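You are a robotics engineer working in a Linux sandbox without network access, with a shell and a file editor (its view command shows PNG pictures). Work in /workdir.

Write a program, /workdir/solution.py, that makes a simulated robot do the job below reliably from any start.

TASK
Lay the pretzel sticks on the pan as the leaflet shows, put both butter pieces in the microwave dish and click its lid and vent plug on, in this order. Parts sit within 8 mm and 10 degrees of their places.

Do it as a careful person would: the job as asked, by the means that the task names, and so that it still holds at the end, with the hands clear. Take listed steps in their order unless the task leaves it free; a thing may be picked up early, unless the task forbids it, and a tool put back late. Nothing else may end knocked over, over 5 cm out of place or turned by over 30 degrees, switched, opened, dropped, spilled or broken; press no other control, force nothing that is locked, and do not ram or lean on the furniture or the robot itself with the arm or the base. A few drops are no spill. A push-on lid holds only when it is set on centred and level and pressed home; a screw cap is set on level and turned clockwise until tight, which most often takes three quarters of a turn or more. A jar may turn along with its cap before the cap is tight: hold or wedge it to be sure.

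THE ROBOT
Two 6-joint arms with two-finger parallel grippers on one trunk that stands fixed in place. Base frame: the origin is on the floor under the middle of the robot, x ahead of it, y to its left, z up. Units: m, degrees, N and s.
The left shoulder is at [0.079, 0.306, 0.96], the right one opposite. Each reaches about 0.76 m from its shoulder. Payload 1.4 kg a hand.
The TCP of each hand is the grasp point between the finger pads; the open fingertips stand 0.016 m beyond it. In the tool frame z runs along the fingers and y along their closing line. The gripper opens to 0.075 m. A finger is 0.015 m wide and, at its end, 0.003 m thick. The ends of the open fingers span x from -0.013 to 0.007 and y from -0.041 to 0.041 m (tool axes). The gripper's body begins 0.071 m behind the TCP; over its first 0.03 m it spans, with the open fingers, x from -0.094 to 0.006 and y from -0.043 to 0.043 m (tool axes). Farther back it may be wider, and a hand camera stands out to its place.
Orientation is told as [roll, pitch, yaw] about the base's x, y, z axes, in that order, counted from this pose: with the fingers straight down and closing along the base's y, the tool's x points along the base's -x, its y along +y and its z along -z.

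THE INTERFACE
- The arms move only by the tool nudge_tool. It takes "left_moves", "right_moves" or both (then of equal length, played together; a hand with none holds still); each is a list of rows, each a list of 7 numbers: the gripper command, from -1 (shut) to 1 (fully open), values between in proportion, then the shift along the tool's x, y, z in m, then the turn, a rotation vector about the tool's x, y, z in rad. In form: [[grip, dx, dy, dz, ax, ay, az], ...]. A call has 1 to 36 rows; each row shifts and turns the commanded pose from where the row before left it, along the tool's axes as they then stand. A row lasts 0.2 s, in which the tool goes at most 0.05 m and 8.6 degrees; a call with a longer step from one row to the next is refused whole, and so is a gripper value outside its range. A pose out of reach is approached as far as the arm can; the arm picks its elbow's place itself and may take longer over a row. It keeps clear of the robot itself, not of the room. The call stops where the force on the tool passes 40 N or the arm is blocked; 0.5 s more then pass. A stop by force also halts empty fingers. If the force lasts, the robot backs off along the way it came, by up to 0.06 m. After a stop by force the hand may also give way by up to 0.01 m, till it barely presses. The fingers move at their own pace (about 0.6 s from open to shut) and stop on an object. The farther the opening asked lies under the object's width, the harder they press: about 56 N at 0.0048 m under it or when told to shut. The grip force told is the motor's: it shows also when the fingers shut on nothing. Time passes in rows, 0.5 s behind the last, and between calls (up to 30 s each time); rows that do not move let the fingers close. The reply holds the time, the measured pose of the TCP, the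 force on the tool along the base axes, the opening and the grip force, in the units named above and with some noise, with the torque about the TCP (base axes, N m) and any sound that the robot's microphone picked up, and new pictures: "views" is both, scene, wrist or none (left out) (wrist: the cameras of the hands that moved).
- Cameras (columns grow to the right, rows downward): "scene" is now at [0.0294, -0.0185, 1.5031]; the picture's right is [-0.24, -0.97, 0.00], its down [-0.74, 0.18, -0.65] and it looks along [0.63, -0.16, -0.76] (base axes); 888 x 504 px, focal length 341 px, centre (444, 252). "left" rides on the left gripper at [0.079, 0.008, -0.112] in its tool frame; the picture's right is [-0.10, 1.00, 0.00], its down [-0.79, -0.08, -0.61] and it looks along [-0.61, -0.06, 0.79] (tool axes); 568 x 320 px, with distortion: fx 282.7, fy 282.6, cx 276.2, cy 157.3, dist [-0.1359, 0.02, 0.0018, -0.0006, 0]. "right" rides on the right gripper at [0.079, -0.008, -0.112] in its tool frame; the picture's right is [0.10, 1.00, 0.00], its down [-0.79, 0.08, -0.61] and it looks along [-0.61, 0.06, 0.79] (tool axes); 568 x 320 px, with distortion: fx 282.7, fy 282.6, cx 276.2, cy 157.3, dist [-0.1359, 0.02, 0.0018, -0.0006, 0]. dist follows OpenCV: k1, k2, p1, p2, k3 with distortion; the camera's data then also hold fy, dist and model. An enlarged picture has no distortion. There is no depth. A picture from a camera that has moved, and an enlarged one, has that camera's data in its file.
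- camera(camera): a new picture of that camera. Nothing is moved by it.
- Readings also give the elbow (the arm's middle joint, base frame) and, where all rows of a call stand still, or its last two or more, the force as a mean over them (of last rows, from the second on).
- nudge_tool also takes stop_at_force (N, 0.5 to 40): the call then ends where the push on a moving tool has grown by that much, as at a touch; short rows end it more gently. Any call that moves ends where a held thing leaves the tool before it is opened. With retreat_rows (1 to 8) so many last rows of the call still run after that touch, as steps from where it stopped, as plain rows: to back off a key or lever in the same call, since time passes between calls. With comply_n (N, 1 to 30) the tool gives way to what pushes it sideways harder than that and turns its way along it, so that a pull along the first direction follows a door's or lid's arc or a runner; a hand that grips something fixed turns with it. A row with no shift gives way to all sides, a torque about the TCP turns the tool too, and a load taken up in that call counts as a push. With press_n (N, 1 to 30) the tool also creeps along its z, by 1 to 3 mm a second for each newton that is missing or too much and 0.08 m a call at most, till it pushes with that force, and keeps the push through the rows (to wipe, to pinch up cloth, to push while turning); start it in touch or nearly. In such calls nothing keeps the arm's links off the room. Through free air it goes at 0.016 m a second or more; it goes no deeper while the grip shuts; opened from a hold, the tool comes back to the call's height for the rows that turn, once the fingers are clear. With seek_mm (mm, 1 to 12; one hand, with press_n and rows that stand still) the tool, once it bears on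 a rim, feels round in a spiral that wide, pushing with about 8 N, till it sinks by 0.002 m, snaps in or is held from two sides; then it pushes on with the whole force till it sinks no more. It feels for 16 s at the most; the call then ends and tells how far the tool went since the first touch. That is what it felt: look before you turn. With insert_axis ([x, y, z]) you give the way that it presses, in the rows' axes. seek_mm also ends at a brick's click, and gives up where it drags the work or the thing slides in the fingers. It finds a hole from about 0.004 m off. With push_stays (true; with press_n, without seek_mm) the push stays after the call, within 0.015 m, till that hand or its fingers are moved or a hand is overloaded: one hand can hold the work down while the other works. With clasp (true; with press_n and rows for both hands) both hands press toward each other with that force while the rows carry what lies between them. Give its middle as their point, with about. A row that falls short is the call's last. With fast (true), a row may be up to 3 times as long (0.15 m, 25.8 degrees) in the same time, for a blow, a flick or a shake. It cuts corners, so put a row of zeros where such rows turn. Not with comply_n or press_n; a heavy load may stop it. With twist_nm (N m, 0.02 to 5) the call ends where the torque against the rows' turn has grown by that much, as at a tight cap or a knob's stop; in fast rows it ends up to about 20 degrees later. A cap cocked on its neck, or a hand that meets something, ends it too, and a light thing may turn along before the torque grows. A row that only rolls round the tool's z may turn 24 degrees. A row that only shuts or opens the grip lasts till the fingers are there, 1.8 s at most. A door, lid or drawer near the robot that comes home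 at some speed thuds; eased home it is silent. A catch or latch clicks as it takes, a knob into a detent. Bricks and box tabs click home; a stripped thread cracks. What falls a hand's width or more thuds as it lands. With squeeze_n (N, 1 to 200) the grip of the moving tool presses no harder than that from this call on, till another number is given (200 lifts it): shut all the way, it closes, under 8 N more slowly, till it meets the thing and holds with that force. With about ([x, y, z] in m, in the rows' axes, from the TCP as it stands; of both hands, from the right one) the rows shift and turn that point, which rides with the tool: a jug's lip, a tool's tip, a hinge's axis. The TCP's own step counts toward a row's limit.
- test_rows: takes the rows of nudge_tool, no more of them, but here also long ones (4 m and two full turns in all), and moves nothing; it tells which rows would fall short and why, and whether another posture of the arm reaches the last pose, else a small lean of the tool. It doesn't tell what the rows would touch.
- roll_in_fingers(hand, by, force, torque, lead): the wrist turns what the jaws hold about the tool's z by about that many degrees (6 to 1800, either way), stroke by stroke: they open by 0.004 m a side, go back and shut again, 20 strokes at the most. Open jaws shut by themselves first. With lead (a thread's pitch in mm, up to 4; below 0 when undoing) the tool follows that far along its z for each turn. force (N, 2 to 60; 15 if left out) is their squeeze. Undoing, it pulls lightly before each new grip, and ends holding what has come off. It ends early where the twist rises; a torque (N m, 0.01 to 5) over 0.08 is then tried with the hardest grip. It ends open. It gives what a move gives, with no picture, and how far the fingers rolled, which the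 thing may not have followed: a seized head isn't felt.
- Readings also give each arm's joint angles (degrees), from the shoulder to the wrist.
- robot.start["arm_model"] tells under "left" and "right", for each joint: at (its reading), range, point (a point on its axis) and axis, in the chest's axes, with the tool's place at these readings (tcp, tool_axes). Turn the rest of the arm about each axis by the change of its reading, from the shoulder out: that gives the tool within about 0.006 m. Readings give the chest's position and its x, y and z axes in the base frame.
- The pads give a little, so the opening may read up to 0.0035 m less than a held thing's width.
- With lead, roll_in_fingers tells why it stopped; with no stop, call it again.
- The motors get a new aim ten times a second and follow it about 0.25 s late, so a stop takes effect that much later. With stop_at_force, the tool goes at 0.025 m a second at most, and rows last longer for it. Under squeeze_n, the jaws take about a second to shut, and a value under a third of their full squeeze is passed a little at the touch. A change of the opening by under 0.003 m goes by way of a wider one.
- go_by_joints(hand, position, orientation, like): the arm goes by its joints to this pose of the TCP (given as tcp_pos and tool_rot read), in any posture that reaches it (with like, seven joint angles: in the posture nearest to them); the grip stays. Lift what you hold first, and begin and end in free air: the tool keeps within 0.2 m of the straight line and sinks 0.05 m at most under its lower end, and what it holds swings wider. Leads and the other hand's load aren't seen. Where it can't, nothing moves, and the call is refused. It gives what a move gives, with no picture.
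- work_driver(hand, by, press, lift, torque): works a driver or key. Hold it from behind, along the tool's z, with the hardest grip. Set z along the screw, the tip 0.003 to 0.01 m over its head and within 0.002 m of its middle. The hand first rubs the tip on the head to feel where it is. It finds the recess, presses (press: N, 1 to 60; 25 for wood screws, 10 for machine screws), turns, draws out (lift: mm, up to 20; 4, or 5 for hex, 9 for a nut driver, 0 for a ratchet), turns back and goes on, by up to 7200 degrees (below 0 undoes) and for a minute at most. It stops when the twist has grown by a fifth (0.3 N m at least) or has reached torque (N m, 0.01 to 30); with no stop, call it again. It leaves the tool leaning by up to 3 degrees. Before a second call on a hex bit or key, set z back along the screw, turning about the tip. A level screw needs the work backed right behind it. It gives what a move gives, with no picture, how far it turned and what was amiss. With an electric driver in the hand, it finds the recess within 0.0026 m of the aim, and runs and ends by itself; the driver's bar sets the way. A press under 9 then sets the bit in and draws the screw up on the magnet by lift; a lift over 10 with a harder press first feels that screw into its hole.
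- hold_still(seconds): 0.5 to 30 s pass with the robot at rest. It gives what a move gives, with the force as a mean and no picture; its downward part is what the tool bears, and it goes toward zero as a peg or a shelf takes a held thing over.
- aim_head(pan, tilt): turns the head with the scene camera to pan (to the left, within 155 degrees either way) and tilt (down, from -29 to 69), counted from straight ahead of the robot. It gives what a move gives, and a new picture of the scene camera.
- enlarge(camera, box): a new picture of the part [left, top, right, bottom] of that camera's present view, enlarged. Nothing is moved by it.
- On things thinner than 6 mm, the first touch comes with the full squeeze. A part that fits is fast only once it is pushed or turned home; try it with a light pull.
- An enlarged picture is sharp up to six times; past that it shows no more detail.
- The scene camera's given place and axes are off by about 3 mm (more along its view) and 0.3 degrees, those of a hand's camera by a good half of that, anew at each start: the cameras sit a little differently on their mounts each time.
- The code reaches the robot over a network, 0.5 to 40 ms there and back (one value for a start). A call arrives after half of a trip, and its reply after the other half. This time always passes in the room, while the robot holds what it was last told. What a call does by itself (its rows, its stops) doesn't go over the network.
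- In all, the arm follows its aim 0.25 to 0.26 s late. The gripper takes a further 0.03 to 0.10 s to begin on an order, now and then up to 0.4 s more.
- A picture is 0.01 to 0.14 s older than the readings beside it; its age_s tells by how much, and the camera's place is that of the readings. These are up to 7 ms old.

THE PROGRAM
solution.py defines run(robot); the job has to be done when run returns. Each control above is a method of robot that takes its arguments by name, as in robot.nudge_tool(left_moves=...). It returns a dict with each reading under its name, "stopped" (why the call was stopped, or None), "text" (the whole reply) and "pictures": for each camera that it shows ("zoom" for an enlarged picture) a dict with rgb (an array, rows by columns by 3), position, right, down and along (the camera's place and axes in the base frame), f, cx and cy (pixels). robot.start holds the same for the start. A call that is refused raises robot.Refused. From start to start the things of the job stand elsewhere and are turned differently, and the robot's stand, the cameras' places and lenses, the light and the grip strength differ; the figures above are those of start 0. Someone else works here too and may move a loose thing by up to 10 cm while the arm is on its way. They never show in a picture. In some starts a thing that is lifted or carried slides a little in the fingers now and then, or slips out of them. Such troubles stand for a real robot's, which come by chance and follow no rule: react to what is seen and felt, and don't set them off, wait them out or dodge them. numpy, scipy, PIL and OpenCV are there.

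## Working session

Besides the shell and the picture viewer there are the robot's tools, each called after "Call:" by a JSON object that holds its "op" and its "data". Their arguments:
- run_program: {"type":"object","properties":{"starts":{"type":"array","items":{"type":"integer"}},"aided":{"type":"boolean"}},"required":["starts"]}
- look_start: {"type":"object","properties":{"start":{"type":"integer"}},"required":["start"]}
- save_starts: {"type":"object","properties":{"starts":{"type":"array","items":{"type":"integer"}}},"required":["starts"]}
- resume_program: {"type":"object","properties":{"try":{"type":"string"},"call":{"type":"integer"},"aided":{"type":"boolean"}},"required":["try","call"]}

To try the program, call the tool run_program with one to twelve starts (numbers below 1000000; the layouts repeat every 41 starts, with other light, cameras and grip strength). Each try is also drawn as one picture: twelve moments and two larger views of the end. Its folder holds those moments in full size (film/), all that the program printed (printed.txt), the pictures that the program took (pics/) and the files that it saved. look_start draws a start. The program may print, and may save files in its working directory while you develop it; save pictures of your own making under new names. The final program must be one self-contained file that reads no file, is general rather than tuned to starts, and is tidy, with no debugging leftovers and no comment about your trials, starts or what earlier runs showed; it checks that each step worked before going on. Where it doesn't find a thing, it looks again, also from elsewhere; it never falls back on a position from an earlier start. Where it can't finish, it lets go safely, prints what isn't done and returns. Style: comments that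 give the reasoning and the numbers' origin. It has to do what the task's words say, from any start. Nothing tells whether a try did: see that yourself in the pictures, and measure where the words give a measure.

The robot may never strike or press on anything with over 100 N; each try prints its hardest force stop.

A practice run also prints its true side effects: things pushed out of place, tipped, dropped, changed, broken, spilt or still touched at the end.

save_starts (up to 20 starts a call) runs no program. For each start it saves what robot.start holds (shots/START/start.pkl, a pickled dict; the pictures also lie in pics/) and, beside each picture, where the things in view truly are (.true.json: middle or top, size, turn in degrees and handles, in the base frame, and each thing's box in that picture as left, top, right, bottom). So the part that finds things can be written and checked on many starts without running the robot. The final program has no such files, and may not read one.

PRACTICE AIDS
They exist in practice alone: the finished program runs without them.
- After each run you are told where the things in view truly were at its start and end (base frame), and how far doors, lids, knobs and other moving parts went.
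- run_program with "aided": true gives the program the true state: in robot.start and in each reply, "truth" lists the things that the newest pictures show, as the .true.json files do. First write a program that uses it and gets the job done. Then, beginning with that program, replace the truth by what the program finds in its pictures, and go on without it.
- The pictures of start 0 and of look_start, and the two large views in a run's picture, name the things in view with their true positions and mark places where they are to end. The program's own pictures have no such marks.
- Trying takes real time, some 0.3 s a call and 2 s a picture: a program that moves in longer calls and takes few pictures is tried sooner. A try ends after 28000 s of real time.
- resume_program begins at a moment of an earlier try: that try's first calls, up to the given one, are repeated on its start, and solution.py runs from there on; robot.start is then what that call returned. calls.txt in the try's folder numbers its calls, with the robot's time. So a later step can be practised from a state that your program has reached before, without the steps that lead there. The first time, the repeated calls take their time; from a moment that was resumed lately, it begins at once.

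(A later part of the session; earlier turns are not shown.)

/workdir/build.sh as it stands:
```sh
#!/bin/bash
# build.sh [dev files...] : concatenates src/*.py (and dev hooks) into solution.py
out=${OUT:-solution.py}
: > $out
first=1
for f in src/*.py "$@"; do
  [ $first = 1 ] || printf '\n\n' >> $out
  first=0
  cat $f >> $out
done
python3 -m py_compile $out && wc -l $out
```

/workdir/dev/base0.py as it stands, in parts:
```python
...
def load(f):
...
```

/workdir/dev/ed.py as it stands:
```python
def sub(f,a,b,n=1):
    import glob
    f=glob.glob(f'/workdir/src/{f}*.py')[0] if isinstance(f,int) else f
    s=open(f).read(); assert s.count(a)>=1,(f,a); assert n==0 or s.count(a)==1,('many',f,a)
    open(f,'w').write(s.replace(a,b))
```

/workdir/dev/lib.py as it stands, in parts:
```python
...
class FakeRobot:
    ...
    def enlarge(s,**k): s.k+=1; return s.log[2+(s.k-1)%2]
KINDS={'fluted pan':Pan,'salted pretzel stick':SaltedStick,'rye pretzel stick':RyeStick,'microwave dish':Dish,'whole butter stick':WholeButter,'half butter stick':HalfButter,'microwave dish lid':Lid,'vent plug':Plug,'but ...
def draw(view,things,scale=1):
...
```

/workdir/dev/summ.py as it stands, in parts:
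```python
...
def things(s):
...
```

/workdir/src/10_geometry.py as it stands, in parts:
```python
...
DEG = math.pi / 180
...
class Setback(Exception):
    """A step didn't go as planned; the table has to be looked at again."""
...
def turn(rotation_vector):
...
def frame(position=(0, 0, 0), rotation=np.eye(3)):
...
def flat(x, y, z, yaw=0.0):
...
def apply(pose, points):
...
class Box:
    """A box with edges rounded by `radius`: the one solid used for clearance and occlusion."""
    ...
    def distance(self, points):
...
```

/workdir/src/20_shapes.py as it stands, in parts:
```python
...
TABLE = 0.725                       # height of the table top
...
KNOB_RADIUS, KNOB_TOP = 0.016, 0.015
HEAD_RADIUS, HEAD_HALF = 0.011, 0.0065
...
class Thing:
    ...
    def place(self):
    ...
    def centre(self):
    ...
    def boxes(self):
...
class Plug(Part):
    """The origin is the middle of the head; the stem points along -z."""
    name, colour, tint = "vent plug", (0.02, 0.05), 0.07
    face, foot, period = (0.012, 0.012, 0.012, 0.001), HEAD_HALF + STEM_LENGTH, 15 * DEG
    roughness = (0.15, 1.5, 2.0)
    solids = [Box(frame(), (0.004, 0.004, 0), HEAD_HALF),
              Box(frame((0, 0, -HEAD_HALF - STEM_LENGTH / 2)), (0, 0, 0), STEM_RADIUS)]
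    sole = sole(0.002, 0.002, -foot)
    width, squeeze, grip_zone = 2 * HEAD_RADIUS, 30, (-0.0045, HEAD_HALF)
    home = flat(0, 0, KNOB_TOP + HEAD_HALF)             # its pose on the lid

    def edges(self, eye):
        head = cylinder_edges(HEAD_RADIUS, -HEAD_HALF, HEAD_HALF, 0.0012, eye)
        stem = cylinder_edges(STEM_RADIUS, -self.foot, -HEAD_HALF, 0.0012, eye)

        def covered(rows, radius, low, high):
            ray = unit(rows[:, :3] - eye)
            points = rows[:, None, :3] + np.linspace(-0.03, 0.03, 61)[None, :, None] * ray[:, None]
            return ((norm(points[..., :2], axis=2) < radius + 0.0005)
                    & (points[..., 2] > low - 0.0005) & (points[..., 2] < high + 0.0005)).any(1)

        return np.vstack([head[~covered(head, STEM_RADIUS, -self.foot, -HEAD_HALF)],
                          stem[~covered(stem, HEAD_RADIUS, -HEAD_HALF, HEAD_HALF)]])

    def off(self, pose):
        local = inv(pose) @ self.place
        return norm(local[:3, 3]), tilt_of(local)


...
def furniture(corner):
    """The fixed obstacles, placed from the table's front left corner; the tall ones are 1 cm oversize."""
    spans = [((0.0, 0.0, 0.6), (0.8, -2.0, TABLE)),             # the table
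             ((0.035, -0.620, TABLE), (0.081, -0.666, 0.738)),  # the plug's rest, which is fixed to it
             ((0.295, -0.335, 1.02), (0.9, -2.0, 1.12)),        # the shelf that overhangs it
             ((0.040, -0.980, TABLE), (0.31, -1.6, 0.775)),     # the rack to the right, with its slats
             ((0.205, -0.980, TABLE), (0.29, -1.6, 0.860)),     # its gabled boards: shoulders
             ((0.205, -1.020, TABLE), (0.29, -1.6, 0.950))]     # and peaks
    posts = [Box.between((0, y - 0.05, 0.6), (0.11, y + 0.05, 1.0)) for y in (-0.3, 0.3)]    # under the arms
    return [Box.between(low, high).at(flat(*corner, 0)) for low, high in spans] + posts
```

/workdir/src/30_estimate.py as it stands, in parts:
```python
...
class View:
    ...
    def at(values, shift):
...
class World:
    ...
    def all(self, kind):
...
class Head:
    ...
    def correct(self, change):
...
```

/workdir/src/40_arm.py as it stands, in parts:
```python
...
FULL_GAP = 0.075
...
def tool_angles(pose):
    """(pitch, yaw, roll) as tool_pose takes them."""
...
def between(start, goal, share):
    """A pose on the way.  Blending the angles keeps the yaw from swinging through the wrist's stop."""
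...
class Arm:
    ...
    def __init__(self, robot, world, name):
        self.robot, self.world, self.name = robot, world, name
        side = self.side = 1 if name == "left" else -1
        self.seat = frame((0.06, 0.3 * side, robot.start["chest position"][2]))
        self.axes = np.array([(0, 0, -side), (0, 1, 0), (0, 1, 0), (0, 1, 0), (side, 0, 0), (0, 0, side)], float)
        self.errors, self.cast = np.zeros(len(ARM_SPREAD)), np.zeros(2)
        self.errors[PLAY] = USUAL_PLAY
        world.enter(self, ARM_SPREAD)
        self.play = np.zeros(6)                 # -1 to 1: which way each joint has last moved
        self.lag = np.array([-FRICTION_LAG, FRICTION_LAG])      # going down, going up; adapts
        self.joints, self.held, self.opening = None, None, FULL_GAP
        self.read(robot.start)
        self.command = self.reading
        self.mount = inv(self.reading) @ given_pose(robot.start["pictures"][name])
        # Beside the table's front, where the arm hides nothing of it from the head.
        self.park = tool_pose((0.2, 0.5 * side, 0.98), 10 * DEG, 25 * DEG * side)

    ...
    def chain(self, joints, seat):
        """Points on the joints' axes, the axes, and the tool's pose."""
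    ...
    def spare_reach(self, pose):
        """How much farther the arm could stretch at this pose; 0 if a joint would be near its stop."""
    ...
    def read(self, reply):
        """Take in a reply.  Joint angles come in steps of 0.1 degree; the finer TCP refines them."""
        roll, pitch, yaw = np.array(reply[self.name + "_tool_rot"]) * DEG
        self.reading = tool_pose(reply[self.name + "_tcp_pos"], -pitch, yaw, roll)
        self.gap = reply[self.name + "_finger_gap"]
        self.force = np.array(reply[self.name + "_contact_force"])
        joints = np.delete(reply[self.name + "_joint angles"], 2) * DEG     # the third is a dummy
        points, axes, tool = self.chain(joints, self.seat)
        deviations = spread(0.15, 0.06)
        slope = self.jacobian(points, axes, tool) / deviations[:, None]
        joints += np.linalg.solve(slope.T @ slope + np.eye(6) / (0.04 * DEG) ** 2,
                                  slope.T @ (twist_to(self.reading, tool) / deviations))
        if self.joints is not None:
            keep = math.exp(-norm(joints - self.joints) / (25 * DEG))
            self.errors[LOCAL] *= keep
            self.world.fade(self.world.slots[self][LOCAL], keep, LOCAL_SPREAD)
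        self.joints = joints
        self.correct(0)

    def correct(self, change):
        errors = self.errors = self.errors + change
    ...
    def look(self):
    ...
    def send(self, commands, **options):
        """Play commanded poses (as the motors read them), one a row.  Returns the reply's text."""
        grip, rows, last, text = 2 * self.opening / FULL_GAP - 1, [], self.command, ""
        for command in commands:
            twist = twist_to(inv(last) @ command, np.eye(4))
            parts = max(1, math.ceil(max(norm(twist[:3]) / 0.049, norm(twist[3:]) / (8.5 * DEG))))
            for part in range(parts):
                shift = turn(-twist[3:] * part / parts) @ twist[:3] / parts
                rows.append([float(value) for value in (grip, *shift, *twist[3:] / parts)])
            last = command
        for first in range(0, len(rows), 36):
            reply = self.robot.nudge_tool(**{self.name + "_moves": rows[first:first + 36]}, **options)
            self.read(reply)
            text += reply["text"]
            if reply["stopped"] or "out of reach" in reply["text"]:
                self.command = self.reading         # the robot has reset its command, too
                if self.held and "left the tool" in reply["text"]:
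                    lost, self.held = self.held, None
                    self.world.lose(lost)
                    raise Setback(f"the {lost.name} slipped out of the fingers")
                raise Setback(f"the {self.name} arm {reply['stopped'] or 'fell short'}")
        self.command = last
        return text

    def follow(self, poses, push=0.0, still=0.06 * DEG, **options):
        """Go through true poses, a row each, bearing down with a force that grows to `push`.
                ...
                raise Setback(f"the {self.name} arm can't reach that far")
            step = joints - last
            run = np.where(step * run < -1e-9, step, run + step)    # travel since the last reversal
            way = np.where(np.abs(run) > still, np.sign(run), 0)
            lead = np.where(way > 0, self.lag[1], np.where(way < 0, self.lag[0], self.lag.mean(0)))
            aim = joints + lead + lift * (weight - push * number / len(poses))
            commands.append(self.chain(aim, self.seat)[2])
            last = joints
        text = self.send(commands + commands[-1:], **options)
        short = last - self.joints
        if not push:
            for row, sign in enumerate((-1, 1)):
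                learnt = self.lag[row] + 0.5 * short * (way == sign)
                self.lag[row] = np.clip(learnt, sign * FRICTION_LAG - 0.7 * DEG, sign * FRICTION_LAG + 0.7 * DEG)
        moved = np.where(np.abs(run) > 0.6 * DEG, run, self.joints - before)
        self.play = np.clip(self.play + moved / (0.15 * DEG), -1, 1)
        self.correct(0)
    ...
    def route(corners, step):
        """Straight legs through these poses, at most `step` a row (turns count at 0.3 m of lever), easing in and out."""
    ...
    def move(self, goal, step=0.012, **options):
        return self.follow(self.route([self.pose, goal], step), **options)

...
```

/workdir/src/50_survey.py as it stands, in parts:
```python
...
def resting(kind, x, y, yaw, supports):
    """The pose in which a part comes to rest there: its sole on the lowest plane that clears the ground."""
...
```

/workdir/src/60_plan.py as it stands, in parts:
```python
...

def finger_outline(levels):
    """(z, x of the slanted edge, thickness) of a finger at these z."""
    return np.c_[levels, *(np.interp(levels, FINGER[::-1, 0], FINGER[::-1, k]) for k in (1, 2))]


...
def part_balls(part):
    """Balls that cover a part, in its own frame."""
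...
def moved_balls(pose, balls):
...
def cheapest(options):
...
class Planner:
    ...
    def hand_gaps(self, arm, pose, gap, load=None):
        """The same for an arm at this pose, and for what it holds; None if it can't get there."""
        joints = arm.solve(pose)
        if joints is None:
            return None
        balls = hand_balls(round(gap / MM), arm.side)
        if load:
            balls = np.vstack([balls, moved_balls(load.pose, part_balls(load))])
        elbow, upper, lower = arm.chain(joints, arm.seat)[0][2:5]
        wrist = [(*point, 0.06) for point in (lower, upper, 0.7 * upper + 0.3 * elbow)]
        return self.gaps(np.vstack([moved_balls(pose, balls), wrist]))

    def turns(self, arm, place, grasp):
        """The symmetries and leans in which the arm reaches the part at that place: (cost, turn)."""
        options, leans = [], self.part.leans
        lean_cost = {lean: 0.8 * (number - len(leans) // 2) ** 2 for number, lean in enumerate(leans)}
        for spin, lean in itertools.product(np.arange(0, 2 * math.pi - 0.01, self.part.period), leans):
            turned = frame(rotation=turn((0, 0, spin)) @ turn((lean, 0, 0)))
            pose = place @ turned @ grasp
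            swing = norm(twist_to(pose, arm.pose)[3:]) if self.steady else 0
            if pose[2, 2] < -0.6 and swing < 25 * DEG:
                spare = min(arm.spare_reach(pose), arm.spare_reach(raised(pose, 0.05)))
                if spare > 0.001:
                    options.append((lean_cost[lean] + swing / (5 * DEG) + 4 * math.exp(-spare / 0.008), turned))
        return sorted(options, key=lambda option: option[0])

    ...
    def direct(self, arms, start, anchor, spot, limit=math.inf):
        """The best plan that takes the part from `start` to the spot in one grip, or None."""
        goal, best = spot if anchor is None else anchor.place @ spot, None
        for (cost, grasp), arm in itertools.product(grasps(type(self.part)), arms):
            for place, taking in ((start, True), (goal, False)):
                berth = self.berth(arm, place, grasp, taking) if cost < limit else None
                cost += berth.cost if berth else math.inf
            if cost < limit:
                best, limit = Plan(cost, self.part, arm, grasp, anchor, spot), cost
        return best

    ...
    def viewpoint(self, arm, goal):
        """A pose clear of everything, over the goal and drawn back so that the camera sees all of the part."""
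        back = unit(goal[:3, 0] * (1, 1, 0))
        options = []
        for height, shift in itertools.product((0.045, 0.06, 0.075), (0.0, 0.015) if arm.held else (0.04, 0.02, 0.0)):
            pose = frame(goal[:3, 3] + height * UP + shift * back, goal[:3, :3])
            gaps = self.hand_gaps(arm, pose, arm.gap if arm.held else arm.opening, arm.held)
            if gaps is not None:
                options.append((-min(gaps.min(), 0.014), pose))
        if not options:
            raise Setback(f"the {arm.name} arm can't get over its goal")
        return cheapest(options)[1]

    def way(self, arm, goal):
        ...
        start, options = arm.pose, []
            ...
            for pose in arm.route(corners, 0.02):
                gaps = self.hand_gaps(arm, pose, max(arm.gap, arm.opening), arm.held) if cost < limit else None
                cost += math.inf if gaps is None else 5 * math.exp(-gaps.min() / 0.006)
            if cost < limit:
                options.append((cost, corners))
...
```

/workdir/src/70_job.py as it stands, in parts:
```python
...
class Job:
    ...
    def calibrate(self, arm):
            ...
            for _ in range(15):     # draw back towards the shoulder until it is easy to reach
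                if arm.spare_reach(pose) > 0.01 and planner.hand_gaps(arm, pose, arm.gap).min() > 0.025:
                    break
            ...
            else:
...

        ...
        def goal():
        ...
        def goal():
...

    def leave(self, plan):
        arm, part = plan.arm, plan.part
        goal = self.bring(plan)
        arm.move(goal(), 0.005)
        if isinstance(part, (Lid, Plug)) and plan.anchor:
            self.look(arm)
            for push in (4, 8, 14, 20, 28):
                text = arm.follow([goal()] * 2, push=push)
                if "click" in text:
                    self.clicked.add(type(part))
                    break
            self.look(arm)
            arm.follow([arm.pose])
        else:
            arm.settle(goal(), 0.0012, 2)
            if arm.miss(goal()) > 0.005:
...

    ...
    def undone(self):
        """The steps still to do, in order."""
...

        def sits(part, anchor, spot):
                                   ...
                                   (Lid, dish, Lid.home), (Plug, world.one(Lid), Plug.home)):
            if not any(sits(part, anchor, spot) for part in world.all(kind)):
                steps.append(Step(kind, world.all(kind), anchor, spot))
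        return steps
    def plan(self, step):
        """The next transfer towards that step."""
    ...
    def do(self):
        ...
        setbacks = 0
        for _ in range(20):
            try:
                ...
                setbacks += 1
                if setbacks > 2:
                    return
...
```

```bash
cd /workdir && python3 - <<'E'
import pickle
R,V=pickle.load(open('runs/012_start6/rec.pkl','rb'))
for n,name,k,rep in R:
    if n in (123,129,133,158,165,170):
        print(n,[(t['name'][-4:],t['centre'],t['tilt']) for t in rep.get('truth',[]) if t['name'] in('microwave dish lid','vent plug','microwave dish')])
exec(open('dev/ed.py').read())
sub(20,"""    posts = [Box.between((0, y - 0.05, 0.6), (0.11, y + 0.05, 1.0)) for y in (-0.3, 0.3)]    # under the arms
    return [Box.between(low, high).at(flat(*corner, 0)) for low, high in spans] + posts""","""    return [Box.between(low, high).at(flat(*corner, 0)) for low, high in spans]""")
sub(20,"home = flat(0, 0, KNOB_TOP + HEAD_HALF)             #","home = flat(0, 0, KNOB_TOP + HEAD_HALF + 0.0015)    #")
sub(60,"""def finger_outline(levels):""","""# The robot's platform and the posts under its arms, as far as test_rows keeps a hand from them.
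BODY = [Box.between((-0.2, -0.5, 0), (0.174, 0.5, 0.86))] + [
    Box.between((0, y - 0.065, 0), (0.135, y + 0.065, 1.03)) for y in (-0.3, 0.3)]


def finger_outline(levels):""")
sub(60,"""        if load:
            balls = np.vstack([balls, moved_balls(load.pose, part_balls(load))])
        elbow, upper, lower = arm.chain(joints, arm.seat)[0][2:5]
""","""        (_, _, elbow, upper, lower, _), _, reading = arm.chain(joints, arm.seat)
        if reading[0, 3] < 0.35 and any(np.any(box.distance(apply(reading, balls[:, :3])) < balls[:, 3]) for box in BODY):
            return None
        if load:
            balls = np.vstack([balls, moved_balls(load.pose, part_balls(load))])
""")
sub(40,"""        self.joints, self.held, self.opening = None, None, FULL_GAP
""","""        self.joints, self.held, self.opening, self.snaps = None, None, FULL_GAP, 0
""")
sub(40,"""one a row.  Returns the reply's text.\"\"\"
        grip, rows, last, text = 2 * self.opening / FULL_GAP - 1, [], self.command, \"\"
""","""one a row.\"\"\"
        grip, rows, last = 2 * self.opening / FULL_GAP - 1, [], self.command
""")
sub(40,"""            text += reply["text"]
""","""            self.snaps += reply["text"].count("snap")
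""")
sub(40,"""        self.command = last
        return text
""","""        self.command = last
""")
sub(40,"text = self.send(commands","self.send(commands")
sub(40,"""        self.correct(0)
        return text
""","""        self.correct(0)
""")
sub(40,"        return self.follow(self.route(","        self.follow(self.route(")
sub(70,"""        arm.move(goal(), 0.005)
        if isinstance(part, (Lid, Plug)) and plan.anchor:
            self.look(arm)
            for push in (4, 8, 14, 20, 28):
                text = arm.follow([goal()] * 2, push=push)
                if "click" in text:
                    self.clicked.add(type(part))
                    break
            self.look(arm)
            arm.follow([arm.pose])
        else:
""","""        if isinstance(part, (Lid, Plug)) and plan.anchor:
            self.press_home(arm, goal())
            self.clicked.add(type(part))
        else:
            arm.move(goal(), 0.005)
""")
sub(70,"""    def leave(self, plan):""","""    def press_home(self, arm, goal):
        \"\"\"Set the held part on and bear down, harder and harder, until it snaps.\"\"\"
        snaps = arm.snaps
        arm.move(goal, 0.005)
        unloaded = arm.pose
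        for push in (5, 12, 20, 27, 33, 39, 45):
            # If it stays 3 mm high, it sits on an edge, and more force would only shoot the dish away.
            if arm.snaps > snaps or arm.force[2] > 32 or (push > 12 and arm.pose[2, 3] > goal[2, 3] + 0.003):
                break
            arm.follow([goal], push=push)
        if arm.snaps == snaps:
            arm.follow([unloaded])
            raise Setback(f"the {arm.held.name} didn't click home")
        arm.follow([goal])

    def leave(self, plan):""")
sub(70,"""            if not any(sits(part, anchor, spot) for part in world.all(kind)):
""","""            fast = kind in self.clicked or issubclass(kind, Butter)
            if not (fast and any(sits(part, anchor, spot) for part in world.all(kind))):
""")
sub(70,"if arm.spare_reach(pose) > 0.01 and planner.hand_gaps(arm, pose, arm.gap).min() > 0.025:","if arm.spare_reach(pose) > 0.01 and planner.clearance(arm, pose) > 0.025:")
sub(60,"""    def turns(self, arm, place, grasp):""","""    def clearance(self, arm, pose):
        \"\"\"The least distance of the arm and its load from anything; minus infinity if it can't get there.\"\"\"
        gaps = self.hand_gaps(arm, pose, max(arm.gap, arm.opening), arm.held)
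        return -math.inf if gaps is None else float(gaps.min())

    def turns(self, arm, place, grasp):""")
sub(60,"""            gaps = self.hand_gaps(arm, pose, arm.gap if arm.held else arm.opening, arm.held)
            if gaps is not None:
                options.append((-min(gaps.min(), 0.014), pose))
        if not options:
""","""            options.append((-min(self.clearance(arm, pose), 0.014), pose))
        if cheapest(options)[0] > 0:
""")
sub(60,"""                gaps = self.hand_gaps(arm, pose, max(arm.gap, arm.opening), arm.held) if cost < limit else None
                cost += math.inf if gaps is None else 5 * math.exp(-gaps.min() / 0.006)
""","""                if cost < limit:
                    cost += 5 * math.exp(-self.clearance(arm, pose) / 0.006)
""")
sub(70,"setbacks > 2","setbacks > 4")
sub(70,"range(20)","range(24)")
E
cat > dev/t3.py <<'E'
exec(open('/workdir/dev/lib.py').read())
def ts(p): return '(%.3f %.3f p%.0f y%.0f r%.0f)' % (*p[:2, 3], *tool_angles(p) / DEG)
def setup(s):
    st=pickle.load(open(f'shots/{s}/start.pkl','rb')); job=Job(FakeRobot([st])); w=job.world
    T=true_things(s)
    rest=[t for t in T if t['name']=='plug rest']
    if not rest: return None
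    w.corner=np.array(rest[0]['centre'][:2])+(-.058,.643); w.fixed=furniture(w.corner)
    for t in sorted([t for t in T if t['name'] in KINDS],key=lambda t:issubclass(KINDS[t['name']],Part)):
        k=KINDS[t['name']]; c=t['centre']
        sup=[b for o in w.things if not isinstance(o,Part) for b in o.boxes()]+[w.fixed[1]]
        pose=resting(k,c[0],c[1],t['yaw']*DEG,sup) if issubclass(k,Part) else flat(c[0],c[1],TABLE,t['yaw']*DEG)
        if k is Plug and t['tilt']>20: pose=flat(c[0],c[1],TABLE+.0125,t['yaw']*DEG)@frame(rotation=turn((0,t['tilt']*DEG,0)))
        w.things.append(k(pose))
    return job
if __name__=='__main__':
  for s in map(int,sys.argv[1:]):
    job=setup(s); t0=time.time(); out=[]
    try:
      if not job: raise Setback('norest')
      skip=0
      for _ in range(24):
        steps=[x for x in job.undone() if x.parts][skip:]
        if not steps: break
        p=job.plan(steps[0]); nm=''.join(c for c in steps[0].kind.__name__ if c.isupper())[0]
        if not p: out.append(nm+':NONE%s'%[x.centre[:2].round(2) for x in steps[0].parts]); skip+=1; continue
        if type(p).__name__=='Shove':
            out.append('%s%s%.0f>shove'%(nm,p.arm.name[0],p.cost)); p.part.pose=p.result; continue
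        out.append('%s%s%.0f%s'%(nm,p.arm.name[0],p.cost,'' if p.anchor else '>'))
        p.part.pose=p.anchor.place@p.spot if p.anchor else p.spot
        if p.anchor: job.clicked.add(type(p.part))
    except Setback as e: out.append(str(e))
    print(s,*out,'%.0fs'%(time.time()-t0),flush=True)
E
export OMP_NUM_THREADS=1 OPENBLAS_NUM_THREADS=1; (timeout 560 python3 dev/t3.py $(seq 0 2 39) > /tmp/a.txt 2>&1 &  timeout 560 python3 dev/t3.py $(seq 1 2 39) > /tmp/b.txt 2>&1; wait); sort -n /tmp/a.txt /tmp/b.txt
```

```text
123 [('dish', [0.546, -0.32, 0.748], 0), (' lid', [0.546, -0.32, 0.78], 1), ('plug', [0.408, -0.051, 0.736], 0)]
129 [('dish', [0.546, -0.32, 0.748], 0), (' lid', [0.546, -0.32, 0.778], 0), ('plug', [0.408, -0.051, 0.736], 0)]
133 [('dish', [0.546, -0.319, 0.748], 0), (' lid', [0.546, -0.32, 0.779], 0), ('plug', [0.408, -0.051, 0.736], 0)]
158 [('dish', [0.546, -0.319, 0.748], 0), (' lid', [0.546, -0.32, 0.779], 0), ('plug', [0.547, -0.32, 0.794], 2)]
165 [('dish', [0.546, -0.319, 0.748], 0), (' lid', [0.547, -0.319, 0.777], 0), ('plug', [0.547, -0.319, 0.793], 1)]
170 [('dish', [0.546, -0.319, 0.748], 0), (' lid', [0.547, -0.319, 0.777], 0), ('plug', [0.547, -0.319, 0.793], 0)]
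0 Sr8 Sl13 Sl9 Sl8 Rl16 Rl10 Rl8 Wr0 Hr0 Lr0 Pr0 13s
1 Sr11 Sl9 Sl8 Sl8 Rl10 Rl9 Rl8 Wr0 Hr0 Lr1 Pr0 12s
2 Sl11 Sl9 Sl8 Sl8 Rl10 Rl8 Rl8 Wr0 Hr0 Lr1 Pr0 12s
3 Sr7 Sl9 Sl8 Sl8 Rr9 Rl8 Rl8 Wr0 Hr0 Lr0 Pr0 20s
4 Sr8 Sl8 Sl8 Sl8 Rl9 Rl8 Rl8 Wr0 Hr2 Lr0 Pr0 23s
5 Sl13 Sl9 Sl8 S:NONE[array([0.56, 0.4 ])] Rr8 Rl8 Rl9 Wr0 Hr0 Lr0 Pr0 41s
6 Sl10> Sr9 Sl11 Sl9 Sl9 Rl15 Rl10 Rl8 Wr0 Hr1 Lr1 Pr0 23s
7 Sr9 Sl10 Sl9 Sl9 Rl14 Rl9 Rl8 Wr0 Hr1 Lr1 Pr0 10s
8 Sr8 Sl14 Sl9 Sl8 Rr8 Rl10 Rl8 Wr0 Hr0 Lr0 Pr0 29s
9 Sl14 Sl9 Sl8 Sl8 Rr7 Rl8 Rl8 Wr0 Hr0 Lr0 Pr0 15s
10 Sr8 Sr9 Sl8 Sl8 Rr8 Rl9 Rl8 Wr0 Hr1 Lr0 Pr0 20s
11 Sl11 Sl8 Sl8 Sl8 Rr7 Rl8 Rl9 Wr0 Hr0 Lr0 Pr0 24s
12 Sl9> Sr8 Sl17 Sl10 Sl9 Rr8 Rl14 Rl9 Wr0 Hr0 Lr1 Pr0 15s
13 Sr10 Sl8 Sl8 Sl8 Rl9 Rl8 Rl8 Wr0 Hr0 Lr0 Pr0 16s
14 Sl10 Sl8 Sl8 Sl8 Rr8 Rl8 Rl27 Wr0 Hr8 Lr0 Pr2 37s
15 Sr12 Sl9> Sr8 Sl16 Sl10 Rr8 Rr10 Rr11 Wr1 Hr1 Lr1 Pr0 16s
16 Sr8 Sl16 Sl9 Sl8 Rr8 Rr9 Rl8 Wr0 Hr1 Lr0 Pr0 14s
17 Sr9 Sr12 Sl8 Sl8 Rl16 Rl10 Rl20 Wr0 Hr1 Lr0 Pr0 38s
18 Sr10 Sl9> Sr8 Sl13 Sl9 Rr8 Rr13 Rl10 Wr0 Hr0 Lr0 Pr0 16s
19 Sr12 Sl11 Sl9 Sl8 Rl16 Rl10 Rl8 Wr0 Hr0 Lr0 Pr0 11s
20 Sl8 Sl8 Sl8 Sl8 Rl8 Rl8 Rl8 Wr0 Hr0 Lr0 Pr0 17s
21 Sl9> Sr8 Sl11 Sl9 Sl9 Rr9 Rl10 Rl9 Wr1 Hr0 Lr1 Pr0 16s
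22 Sl9> Sr8 Sl9> Sr8 Sl11 Sl10 Rr8 Rl16 Rl10 Wr0 Hr1 Lr1 Pr0 21s
23 Sr9 Sl8 Sl8 Sl8 Rl8 Rl8 Rl8 Wr0 Hr0 Lr0 Pr0 12s
24 Sr8 Sl16 Sl10 Sl9 Rr8 Rl11 Rl9 Wr0 Hr0 Lr0 Pr0 13s
25 Sr8 Sl8 Sl8 Sl8 Rl9 Rl8 Rl19 Wr0 Hr5 Lr0 Pr4 51s
26 Sl15 Sl9 Sl8 Sl8 Rr10 Rl8 Rl14 Wr0 Hr0 Lr0 Pr0 41s
27 Sr11 Sl10 Sl8 Sl8 Rr8 Rl9 Rl8 Wr0 Hr0 Lr0 Pr0 18s
28 Sr8 Sl8 Sl8 S:NONE[array([0.61, 0.5 ])] Rl9 Rl8 Rl8 Wr0 Hr0 Lr0 Pr0 23s
29 Sl9> Sr8 Sl13 Sl9 Sl9 Rr13 Rl10 Rl9 Wr0 Hr0 Lr1 Pr0 20s
30 Sl10> Sr9 Sl17 Sl11 Sl10 Rl10> Rr9 Rl13 Rl9 Wr2 Hr2 Lr3 Pr0 37s
31 Sr10 Sl9 Sl8 Sl11 Rr8 Rl8 Rl8 Wr0 Hr0 Lr0 Pr0 41s
32 Sr9 Sl9 Sl8 Sl8 Rl10 Rl8 Rl8 Wr0 Hr0 Lr0 Pr0 15s
33 Sr8 Sr9 Sl9 Sl8 Rr8 Rl11 Rl8 Wr0 Hr0 Lr0 Pr0 17s
34 Sr9 Sl9> Sr8 Sl11 Sl9 Rr14 Rl15 Rl9 Wr1 Hr0 Lr1 Pr0 19s
35 Sr8 Sl10> Sr9 Sl16 Sl10 Rr8 Rl9> Rr8 Rl11 Wr0 Hr1 Lr1 Pr0 28s
36 Sr10 Sl11 Sl9 Sl8 Rr14 Rl10 Rl8 Wr0 Hr0 Lr0 Pr0 14s
37 Sr13 Sl9 Sl8 Sl16 Rr10 Rl9 Rl8 Wr0 Hr0 Lr0 Pr0 57s
38 Sr8 Sr9 Sl10 Sl9 Rr8 Rr11 Rl9 Wr0 Hr0 Lr0 Pr0 16s
39 Sr10 Sr10 Sl10 Sl9 Rr9 Rr14 Rl9 Wr0 Hr0 Lr0 Pr0 12s
```

```bash
cd /workdir && ./build.sh dev/hooks.py
```

```text
1946 solution.py
```

Call:
{"op": "run_program", "data": {"starts": [44,45,55,66,71,73], "aided": true}}

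```text
start 44: the program ran to its end; ended at 161 s after 78 calls; force stops 0; side effects: none; picture: runs/013_start44/film.png
truly, at the start (base frame, m): fluted pan middle [0.414, -0.098, 0.734], turned -85.0 degrees; salted pretzel stick middle [0.41, 0.389, 0.751], turned 0.0 degrees; rye pretzel stick middle [0.411, 0.201, 0.751], turned -1.0 degrees; salted pretzel stick middle [0.414, 0.342, 0.751], turned -1.0 degrees; rye pretzel stick middle [0.405, 0.295, 0.751], turned 1.0 degrees; salted pretzel stick middle [0.288, 0.11, 0.746], turned 169.0 degrees; rye pretzel stick middle [0.268, 0.25, 0.737], turned -108.0 degrees; salted pretzel stick middle [0.413, 0.248, 0.751], turned 0.0 degrees; microwave dish middle [0.382, -0.398, 0.748], turned -84.0 degrees; whole butter stick middle [0.286, -0.452, 0.747], turned -90.0 degrees; half butter stick middle [0.286, -0.298, 0.747], turned 152.0 degrees; microwave dish lid middle [0.496, -0.405, 0.737], turned -95.0 degrees; vent plug middle [0.28, -0.065, 0.736], turned -91.0 degrees; butter board middle [0.285, -0.407, 0.728], turned -90.0 degrees; plug rest middle [0.277, -0.21, 0.731], turned -90.0 degrees; dough board middle [0.41, 0.248, 0.732], turned -90.0 degrees
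truly, at the end (base frame, m): fluted pan middle [0.414, -0.153, 0.734], turned -90.0 degrees; salted pretzel stick middle [0.421, -0.15, 0.741], turned -1.0 degrees; rye pretzel stick middle [0.35, 0.129, 0.751], turned -65.0 degrees; salted pretzel stick middle [0.414, -0.276, 0.741], turned 0.0 degrees; rye pretzel stick middle [0.268, 0.25, 0.737], turned -108.0 degrees; salted pretzel stick middle [0.366, 0.156, 0.751], turned -65.0 degrees; microwave dish middle [0.381, -0.409, 0.748], turned -85.0 degrees; whole butter stick middle [0.286, -0.452, 0.747], turned -90.0 degrees; half butter stick middle [0.286, -0.298, 0.747], turned 152.0 degrees; microwave dish lid middle [0.497, -0.411, 0.737], turned -94.0 degrees; vent plug middle [0.28, -0.065, 0.736], turned -91.0 degrees; plug rest middle [0.277, -0.21, 0.731], turned -90.0 degrees; butter board middle [0.285, -0.407, 0.728], turned -90.0 degrees; caddy handle middle [0.292, -0.655, 0.751], turned 0.0 degrees; caddy slat middle [0.347, -0.65, 0.753], turned -90.0 degrees; leaflet middle [0.629, 0.084, 0.83], turned -90.0 degrees
Setback: the salted stick is not where it was expected
Setback: the left arm finds no way
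Setback: the left arm finds no way
Setback: the left arm finds no way
Setback: the left arm finds no way

start 45: the program ran to its end; ended at 114 s after 39 calls; force stops 0; side effects: none; picture: runs/013_start45/film.png
truly, at the start (base frame, m): fluted pan middle [0.439, -0.042, 0.734], turned -90.0 degrees; salted pretzel stick middle [0.437, 0.443, 0.751], turned -5.0 degrees; rye pretzel stick middle [0.425, 0.301, 0.751], turned -152.0 degrees; salted pretzel stick middle [0.437, 0.396, 0.751], turned -6.0 degrees; rye pretzel stick middle [0.275, 0.303, 0.737], turned 87.0 degrees; salted pretzel stick middle [0.413, 0.21, 0.751], turned -4.0 degrees; rye pretzel stick middle [0.418, 0.162, 0.751], turned -5.0 degrees; salted pretzel stick middle [0.248, 0.125, 0.737], turned -82.0 degrees; microwave dish middle [0.38, -0.347, 0.748], turned -93.0 degrees; whole butter stick middle [0.27, -0.403, 0.747], turned -93.0 degrees; half butter stick middle [0.245, -0.285, 0.747], turned 43.0 degrees; microwave dish lid middle [0.48, -0.369, 0.737], turned -89.0 degrees; vent plug middle [0.267, -0.064, 0.736], turned 2.0 degrees; plug rest middle [0.277, -0.16, 0.731], turned -90.0 degrees; dough board middle [0.425, 0.303, 0.732], turned -95.0 degrees; butter board middle [0.273, -0.358, 0.728], turned -93.0 degrees
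truly, at the end (base frame, m): fluted pan middle [0.439, -0.042, 0.734], turned -90.0 degrees; salted pretzel stick middle [0.437, 0.443, 0.751], turned -5.0 degrees; rye pretzel stick middle [0.425, 0.301, 0.751], turned -152.0 degrees; salted pretzel stick middle [0.437, 0.396, 0.751], turned -6.0 degrees; rye pretzel stick middle [0.275, 0.303, 0.737], turned 87.0 degrees; salted pretzel stick middle [0.413, 0.21, 0.751], turned -4.0 degrees; rye pretzel stick middle [0.418, 0.162, 0.751], turned -5.0 degrees; salted pretzel stick middle [0.248, 0.125, 0.737], turned -82.0 degrees; microwave dish middle [0.38, -0.347, 0.748], turned -93.0 degrees; whole butter stick middle [0.27, -0.403, 0.747], turned -93.0 degrees; half butter stick middle [0.245, -0.285, 0.747], turned 43.0 degrees; microwave dish lid middle [0.48, -0.369, 0.737], turned -89.0 degrees; vent plug middle [0.267, -0.064, 0.736], turned 2.0 degrees; caddy handle middle [0.292, -0.605, 0.751], turned 0.0 degrees; caddy slat middle [0.347, -0.6, 0.753], turned -90.0 degrees; butter board middle [0.273, -0.358, 0.728], turned -93.0 degrees
Setback: the right arm finds no way
Setback: the right arm finds no way
Setback: the right arm finds no way
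Setback: the right arm finds no way
Setback: the right arm finds no way

start 55: the program ran to its end; ended at 554 s after 278 calls; force stops 0; side effects: salted stick broken; rye stick broken; butter stick is still touched; picture: runs/013_start55/film.png
truly, at the start (base frame, m): fluted pan middle [0.47, -0.005, 0.734], turned -90.0 degrees; salted pretzel stick middle [0.46, 0.489, 0.751], turned 0.0 degrees; rye pretzel stick middle [0.329, 0.034, 0.737], turned 92.0 degrees; salted pretzel stick middle [0.464, 0.442, 0.751], turned -1.0 degrees; rye pretzel stick middle [0.337, 0.39, 0.737], turned 101.0 degrees; salted pretzel stick middle [0.456, 0.254, 0.751], turned 1.0 degrees; rye pretzel stick middle [0.452, 0.157, 0.737], turned -180.0 degrees; salted pretzel stick middle [0.479, 0.353, 0.751], turned 0.0 degrees; microwave dish middle [0.441, -0.286, 0.748], turned -88.0 degrees; whole butter stick middle [0.31, -0.317, 0.746], turned 99.0 degrees; half butter stick middle [0.664, -0.049, 0.741], turned 36.0 degrees; microwave dish lid middle [0.545, -0.305, 0.737], turned -90.0 degrees; vent plug middle [0.33, 0.264, 0.736], turned -127.0 degrees; plug rest middle [0.327, -0.11, 0.731], turned -90.0 degrees; butter board middle [0.348, -0.303, 0.728], turned -94.0 degrees; dough board middle [0.46, 0.348, 0.732], turned -90.0 degrees
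truly, at the end (base frame, m): fluted pan middle [0.47, -0.007, 0.734], turned -90.0 degrees; salted pretzel stick middle [0.468, -0.048, 0.741], turned 0.0 degrees; rye pretzel stick middle [0.469, -0.089, 0.741], turned 0.0 degrees; salted pretzel stick middle [0.47, 0.033, 0.741], turned 0.0 degrees; rye pretzel stick middle [0.471, -0.008, 0.741], turned 180.0 degrees; salted pretzel stick middle [0.468, -0.129, 0.741], turned 0.0 degrees; rye pretzel stick middle [0.471, 0.074, 0.741], turned -180.0 degrees; salted pretzel stick middle [0.468, 0.117, 0.741], turned 0.0 degrees; microwave dish middle [0.441, -0.286, 0.748], turned -88.0 degrees; whole butter stick middle [0.446, -0.267, 0.788], turned 92.0 degrees; half butter stick middle [0.664, -0.049, 0.741], turned 36.0 degrees; microwave dish lid middle [0.545, -0.305, 0.737], turned -90.0 degrees; vent plug middle [0.33, 0.264, 0.736], turned -127.0 degrees; butter board middle [0.349, -0.303, 0.728], turned -94.0 degrees; plug rest middle [0.327, -0.11, 0.731], turned -90.0 degrees; leaflet middle [0.708, -0.309, 0.83], turned -80.0 degrees
Setback: the salted stick is not where it was expected
Setback: there is no room for the fingers round the salted stick
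Setback: the fingers missed the rye stick
Setback: the fingers missed the rye stick
Setback: the whole butter stick is not where it was expected

start 66: the program ran to its end; ended at 111 s after 39 calls; force stops 0; side effects: none; picture: runs/013_start66/film.png
truly, at the start (base frame, m): fluted pan middle [0.42, -0.055, 0.734], turned -90.0 degrees; salted pretzel stick middle [0.423, 0.441, 0.751], turned 2.0 degrees; rye pretzel stick middle [0.43, 0.253, 0.751], turned 1.0 degrees; salted pretzel stick middle [0.429, 0.394, 0.751], turned 1.0 degrees; rye pretzel stick middle [0.421, 0.346, 0.751], turned 3.0 degrees; salted pretzel stick middle [0.426, 0.206, 0.751], turned 3.0 degrees; rye pretzel stick middle [0.318, 0.367, 0.737], turned 90.0 degrees; salted pretzel stick middle [0.263, 0.199, 0.737], turned 77.0 degrees; microwave dish middle [0.39, -0.361, 0.748], turned -93.0 degrees; whole butter stick middle [0.27, -0.371, 0.747], turned 106.0 degrees; half butter stick middle [0.561, -0.069, 0.741], turned 63.0 degrees; microwave dish lid middle [0.518, -0.357, 0.737], turned -90.0 degrees; vent plug middle [0.327, -0.243, 0.735], turned 59.0 degrees; butter board middle [0.29, -0.355, 0.728], turned -89.0 degrees; plug rest middle [0.277, -0.16, 0.731], turned -90.0 degrees; leaflet middle [0.659, -0.335, 0.83], turned -92.0 degrees
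truly, at the end (base frame, m): fluted pan middle [0.42, -0.055, 0.734], turned -90.0 degrees; salted pretzel stick middle [0.423, 0.441, 0.751], turned 2.0 degrees; rye pretzel stick middle [0.43, 0.253, 0.751], turned 1.0 degrees; salted pretzel stick middle [0.429, 0.394, 0.751], turned 1.0 degrees; rye pretzel stick middle [0.421, 0.346, 0.751], turned 3.0 degrees; salted pretzel stick middle [0.426, 0.206, 0.751], turned 3.0 degrees; rye pretzel stick middle [0.318, 0.367, 0.737], turned 90.0 degrees; salted pretzel stick middle [0.263, 0.199, 0.737], turned 77.0 degrees; microwave dish middle [0.39, -0.361, 0.748], turned -93.0 degrees; whole butter stick middle [0.27, -0.371, 0.747], turned 106.0 degrees; half butter stick middle [0.561, -0.069, 0.741], turned 63.0 degrees; microwave dish lid middle [0.518, -0.357, 0.737], turned -90.0 degrees; vent plug middle [0.327, -0.243, 0.735], turned 59.0 degrees; caddy handle middle [0.292, -0.605, 0.751], turned 0.0 degrees; caddy slat middle [0.347, -0.6, 0.753], turned -90.0 degrees; butter board middle [0.29, -0.355, 0.728], turned -89.0 degrees
Setback: the right arm finds no way
Setback: the right arm finds no way
Setback: the right arm finds no way
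Setback: the right arm finds no way
Setback: the right arm finds no way

start 71: the program ran to its end; ended at 814 s after 443 calls; force stops 0; side effects: salted stick broken; picture: runs/013_start71/film.png
truly, at the start (base frame, m): fluted pan middle [0.635, -0.012, 0.734], turned -89.0 degrees; salted pretzel stick middle [0.565, 0.472, 0.751], turned 2.0 degrees; rye pretzel stick middle [0.571, 0.284, 0.751], turned 1.0 degrees; salted pretzel stick middle [0.57, 0.425, 0.751], turned 1.0 degrees; rye pretzel stick middle [0.562, 0.378, 0.751], turned 3.0 degrees; salted pretzel stick middle [0.567, 0.237, 0.751], turned 3.0 degrees; rye pretzel stick middle [0.577, 0.19, 0.751], turned 1.0 degrees; salted pretzel stick middle [0.572, 0.331, 0.751], turned 1.0 degrees; microwave dish middle [0.59, -0.305, 0.748], turned -90.0 degrees; whole butter stick middle [0.437, -0.352, 0.741], turned 85.0 degrees; half butter stick middle [0.513, -0.278, 0.747], turned 69.0 degrees; microwave dish lid middle [0.7, -0.306, 0.737], turned -85.0 degrees; vent plug middle [0.438, -0.175, 0.736], turned 100.0 degrees; dough board middle [0.569, 0.331, 0.732], turned -88.0 degrees; caddy handle middle [0.492, -0.555, 0.751], turned 0.0 degrees; caddy slat middle [0.547, -0.55, 0.753], turned -90.0 degrees
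truly, at the end (base frame, m): fluted pan middle [0.636, -0.014, 0.734], turned -89.0 degrees; salted pretzel stick middle [0.639, -0.137, 0.741], turned -179.0 degrees; rye pretzel stick middle [0.637, -0.095, 0.741], turned -179.0 degrees; salted pretzel stick middle [0.633, 0.028, 0.741], turned 1.0 degrees; rye pretzel stick middle [0.632, 0.068, 0.741], turned 1.0 degrees; salted pretzel stick middle [0.641, -0.054, 0.741], turned 2.0 degrees; rye pretzel stick middle [0.633, -0.013, 0.741], turned 1.0 degrees; salted pretzel stick middle [0.633, 0.109, 0.741], turned 1.0 degrees; microwave dish middle [0.589, -0.305, 0.748], turned -91.0 degrees; whole butter stick middle [0.59, -0.269, 0.745], turned -90.0 degrees; half butter stick middle [0.587, -0.37, 0.745], turned -90.0 degrees; microwave dish lid middle [0.7, -0.306, 0.737], turned -85.0 degrees; vent plug middle [0.438, -0.175, 0.736], turned 100.0 degrees; caddy handle middle [0.492, -0.555, 0.751], turned 0.0 degrees; caddy slat middle [0.547, -0.55, 0.753], turned -90.0 degrees; butter board middle [0.49, -0.305, 0.728], turned -90.0 degrees
Setback: the fingers missed the salted stick
Setback: the whole butter stick is not where it was expected
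Setback: no grip is found for a lid
Setback: no grip is found for a lid
Setback: no grip is found for a lid

start 73: the program ran to its end; ended at 169 s after 53 calls; force stops 0; side effects: none; picture: runs/013_start73/film.png
truly, at the start (base frame, m): fluted pan middle [0.517, -0.018, 0.734], turned -89.0 degrees; salted pretzel stick middle [0.51, 0.489, 0.751], turned 0.0 degrees; rye pretzel stick middle [0.457, 0.324, 0.751], turned -160.0 degrees; salted pretzel stick middle [0.514, 0.442, 0.751], turned -1.0 degrees; rye pretzel stick middle [0.505, 0.395, 0.751], turned 1.0 degrees; salted pretzel stick middle [0.506, 0.254, 0.751], turned 1.0 degrees; rye pretzel stick middle [0.515, 0.207, 0.751], turned -1.0 degrees; salted pretzel stick middle [0.386, 0.194, 0.737], turned -94.0 degrees; microwave dish middle [0.49, -0.315, 0.748], turned -98.0 degrees; whole butter stick middle [0.39, -0.35, 0.747], turned -90.0 degrees; half butter stick middle [0.348, -0.171, 0.745], turned -30.0 degrees; microwave dish lid middle [0.595, -0.305, 0.737], turned -90.0 degrees; vent plug middle [0.363, -0.241, 0.742], turned 122.0 degrees; plug rest middle [0.377, -0.11, 0.731], turned -90.0 degrees; dough board middle [0.51, 0.348, 0.732], turned -90.0 degrees; butter board middle [0.39, -0.305, 0.728], turned -90.0 degrees
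truly, at the end (base frame, m): fluted pan middle [0.517, -0.018, 0.734], turned -89.0 degrees; salted pretzel stick middle [0.51, 0.489, 0.751], turned 0.0 degrees; rye pretzel stick middle [0.457, 0.324, 0.751], turned -160.0 degrees; salted pretzel stick middle [0.514, 0.442, 0.751], turned -1.0 degrees; rye pretzel stick middle [0.505, 0.395, 0.751], turned 1.0 degrees; salted pretzel stick middle [0.506, 0.254, 0.751], turned 1.0 degrees; rye pretzel stick middle [0.515, 0.207, 0.751], turned -1.0 degrees; salted pretzel stick middle [0.347, 0.138, 0.737], turned -93.0 degrees; microwave dish middle [0.49, -0.315, 0.748], turned -98.0 degrees; whole butter stick middle [0.39, -0.35, 0.747], turned -90.0 degrees; half butter stick middle [0.348, -0.171, 0.745], turned -30.0 degrees; microwave dish lid middle [0.595, -0.305, 0.737], turned -90.0 degrees; vent plug middle [0.363, -0.241, 0.742], turned 122.0 degrees; plug rest middle [0.377, -0.11, 0.731], turned -90.0 degrees; dough board middle [0.51, 0.348, 0.732], turned -90.0 degrees; butter board middle [0.39, -0.305, 0.728], turned -90.0 degrees
Setback: the salted stick is not where it was expected
Setback: the salted stick is not where it was expected
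Setback: the salted stick is not where it was expected
Setback: the salted stick is not where it was expected
Setback: the salted stick is not where it was expected
```

```bash
cd /workdir; cat > dev/lg.sh <<'E'
#!/bin/bash
# lg.sh run from to [width] : log lines between call numbers
python3 - "$@" <<'P'
import sys,re
run,a,b=sys.argv[1],int(sys.argv[2]),int(sys.argv[3]); w=int(sys.argv[4]) if len(sys.argv)>4 else 190; n=0
for l in open(f'/workdir/runs/{run}/log.txt'):
    m=re.match(r'\s*(?:[lr]|look|grip|TAKE|SHOVE|SURVEY|!!) (\d+)',l)
    if m: n=int(m.group(1))
    if a<=n<=b:
        l=re.sub(r' +',' ',l.strip()).replace('[ ','[').replace(' ]',']'); l=re.sub(r'(?<![\d])0\.(?=\d)','.',l); print(l[:w])
P
E
chmod +x dev/lg.sh; dev/lg.sh 013_start44 58 78 170 | grep -v berth | head -24; echo; dev/lg.sh 013_start45 31 31 | head -3; echo; dev/lg.sh 013_start73 31 45 | grep -v "berth\|^[lr] "; grep -h "grip.*squeeze" runs/013_start{55,71}/log.txt | awk '{printf "%s:%s ", $2,$7}'
```

```text
l 58 n5 (.391 .387 .760 p30 y0 r-0) miss [1. .6 .2 .1 -.3 .1] F [.3 0. .8] gap 43.9
grip 59 (0,) {'squeeze_n': 7} gap 21.4
l 60 n3 (.392 .387 .786 p30 y-0 r0) miss [-.5 -.2 -1.4 -.1 .2 -0.] F [0. -.5 -2.] gap 21.4
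look 61 d [-.5 -.3 -.5 0. .1 -0.] | DB 32/.92/1.4, SS 33/.76/.6, SS 39/.43/.7, SS 60/.47/1.2, RS 21/.49/.7, RS 76/.37/.5 | held [-10.6 -0. 10.7 -.1 15.1 -.4]
l 62 n27 (.399 -.144 .802 p30 y5 r-0) miss [2. -2.3 7. -1.2 -.5 .1] F [1. -1.9 1.2] gap 20.1
SETBACK the salted stick is not where it was expected
look 63 d [.1 -.1 -.9 0. 0. -.1] | Pan 181/.83/1.0, Lid 93/.76/.7, Dish 20/.93/.2, DB 29/.93/1.0, SS 64/.62/1.0, xSS 39/.16/4.0 | held [0. -0. 0. 0. -0. 0.]
l 64 n12 (.381 .099 .805 p30 y-0 r0) miss [.1 -.8 2.2 .5 .5 -.2] F [2.9 -2. -1.9] gap 20.1
SURVEY 66 15 salted stick (.353 .184 .750 y117 t0) s.16
l 67 n11 (.399 -.144 .802 p30 y5 r-0) miss [.5 1.1 -.6 -.2 .5 .2] F [-6. 11. 0.] gap 20.1
look 68 d [.2 .4 -.2 .1 -0. 0.] | ~Pan 175/.35/2.8, ~Lid 67/.53/6.1, DB 31/.93/2.3, xSS 69/.01/.5, ~SS 32/.28/1.2 | held [-.9 -.1 -.5 -.1 11.9 -.1]
l 69 n16 (.395 -.145 .801 p42 y-0 r-0) miss [-1.5 1.2 -4. .4 .5 -.3] F [2.3 -4.4 -.3] gap 20.1
l 70 n3 (.395 -.145 .771 p42 y-0 r-0) miss [.4 .4 .4 .1 0. .1] F [-1.1 1.2 .9] gap 20.1
look 71 d [-1. -.2 -.8 .2 .1 -.2] | xPan 161/.25/4.5, Lid 104/.32/2.0, Dish 20/.49/2.1, xSS 76/.08/3.6, ~SS 34/.57/8.6 | held [7. -.1 2.5 .4 18.7 .1]
l 72 n9 (.397 -.145 .767 p49 y0 r0) miss [-.2 .1 -.7 -0. .3 -0.] F [1.8 -3.8 -1.3] gap 20.1
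l 73 n4 (.397 -.145 .754 p49 y0 r0) miss [0. -1.4 3.6 -.8 -.4 0.] F [-.6 3.8 1.8] gap 20.1
l 74 n2 (.397 -.145 .754 p49 y0 r0) miss [.9 -2.6 2.6 -.8 -.4 -0.] F [-1.8 3.5 .8] gap 20.1
l 75 n2 (.397 -.145 .754 p49 y0 r0) miss [.9 -2.8 2.6 -.8 -.5 0.] F [.4 -.3 2.3] gap 20.1
grip 76 (.0315,) {} gap 32.0
l 77 n5 (.397 -.146 .796 p49 y1 r-1) miss [-1.3 1.7 -.9 .1 .1 0.] F [1.1 -.8 -1.8] gap 32.0
look 78 d [-.6 1.5 -1. .1 .1 0.] | xPan 151/.21/2.9, Lid 99/.39/2.4, DB 20/.87/2.8, xSS 76/.08/3.6, SS 63/.47/5.3
SETBACK the left arm finds no way
SETBACK the left arm finds no way
SETBACK the left arm finds no way

SURVEY 31 15
TAKE 31 salted stick (.244 .133 .737 y97 t0) right cost 8.4 grasp (-.020 .000 .010 p20 y0 r0) to pan (-.123 .000 .015 y90 t0) t=124
berth c.6 lean 0 lift .0 open 44

SURVEY 31 15
TAKE 31 salted stick (.391 .194 .736 y87 t0) right cost 9.4 grasp (-.021 .000 .009 p30 y0 r0) to pan (-.123 .000 .015 y90 t0) t=122
SETBACK the salted stick is not where it was expected
look 33 d [-.4 -2. -1.2 -.3 .2 -0.] | Pan 43/.91/3.3, DB 67/.84/1.2, SS 26/.44/1.6, RS 55/.28/1.1, RS 38/.40/.8, xSS 76/.09/7.0
SURVEY 36 15 salted stick (.351 .138 .737 y87 t0) s.53
TAKE 36 salted stick (.351 .138 .737 y87 t0) right cost 8.1 grasp (-.005 .000 .010 p20 y0 r0) to pan (-.123 .000 .015 y90 t0) t=160
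SETBACK the salted stick is not where it was expected
look 38 d [.9 -0. 1. .1 -.1 -.1] | Pan 62/.92/1.7, DB 42/.83/1.1, RS 48/.23/.6, xSS 76/.19/1.7
SURVEY 41 15 salted stick (.351 .138 .737 y87 t0) s.53
TAKE 41 salted stick (.351 .138 .737 y87 t0) right cost 8.1 grasp (-.004 .000 .010 p15 y0 r0) to pan (-.123 .000 .015 y90 t0) t=209
SETBACK the salted stick is not where it was expected
look 43 d [0. -1. .4 -.1 -0. -.1] | Pan 67/.86/2.2, DB 35/.83/1.2, RS 43/.28/.4, xSS 76/.19/1.6
40:21.4 71:20.2 94:22.1 121:22.1 143:21.8 173:22.1 197:0.0 208:0.0 223:19.2 246:19.2 274:29.4 38:21.1 64:21.1 92:22.0 120:19.8 148:20.1 174:22.3 201:22.0 225:19.8 249:19.5 277:0.0 288:18.3 312:22.0 337:22.3 362:22.0 387:29.8 421:29.5 
```

```bash
cd /workdir && python3 dev/mont.py /tmp/m.png 3 600 runs/013_start44/v06{1,3,8}.jpg runs/013_start73/v038.jpg runs/013_start55/v278.jpg runs/013_start55/v19[2-5].jpg; ls runs/013_start55/v19*
```

```text
runs/013_start55/v190.jpg
runs/013_start55/v192.jpg
```

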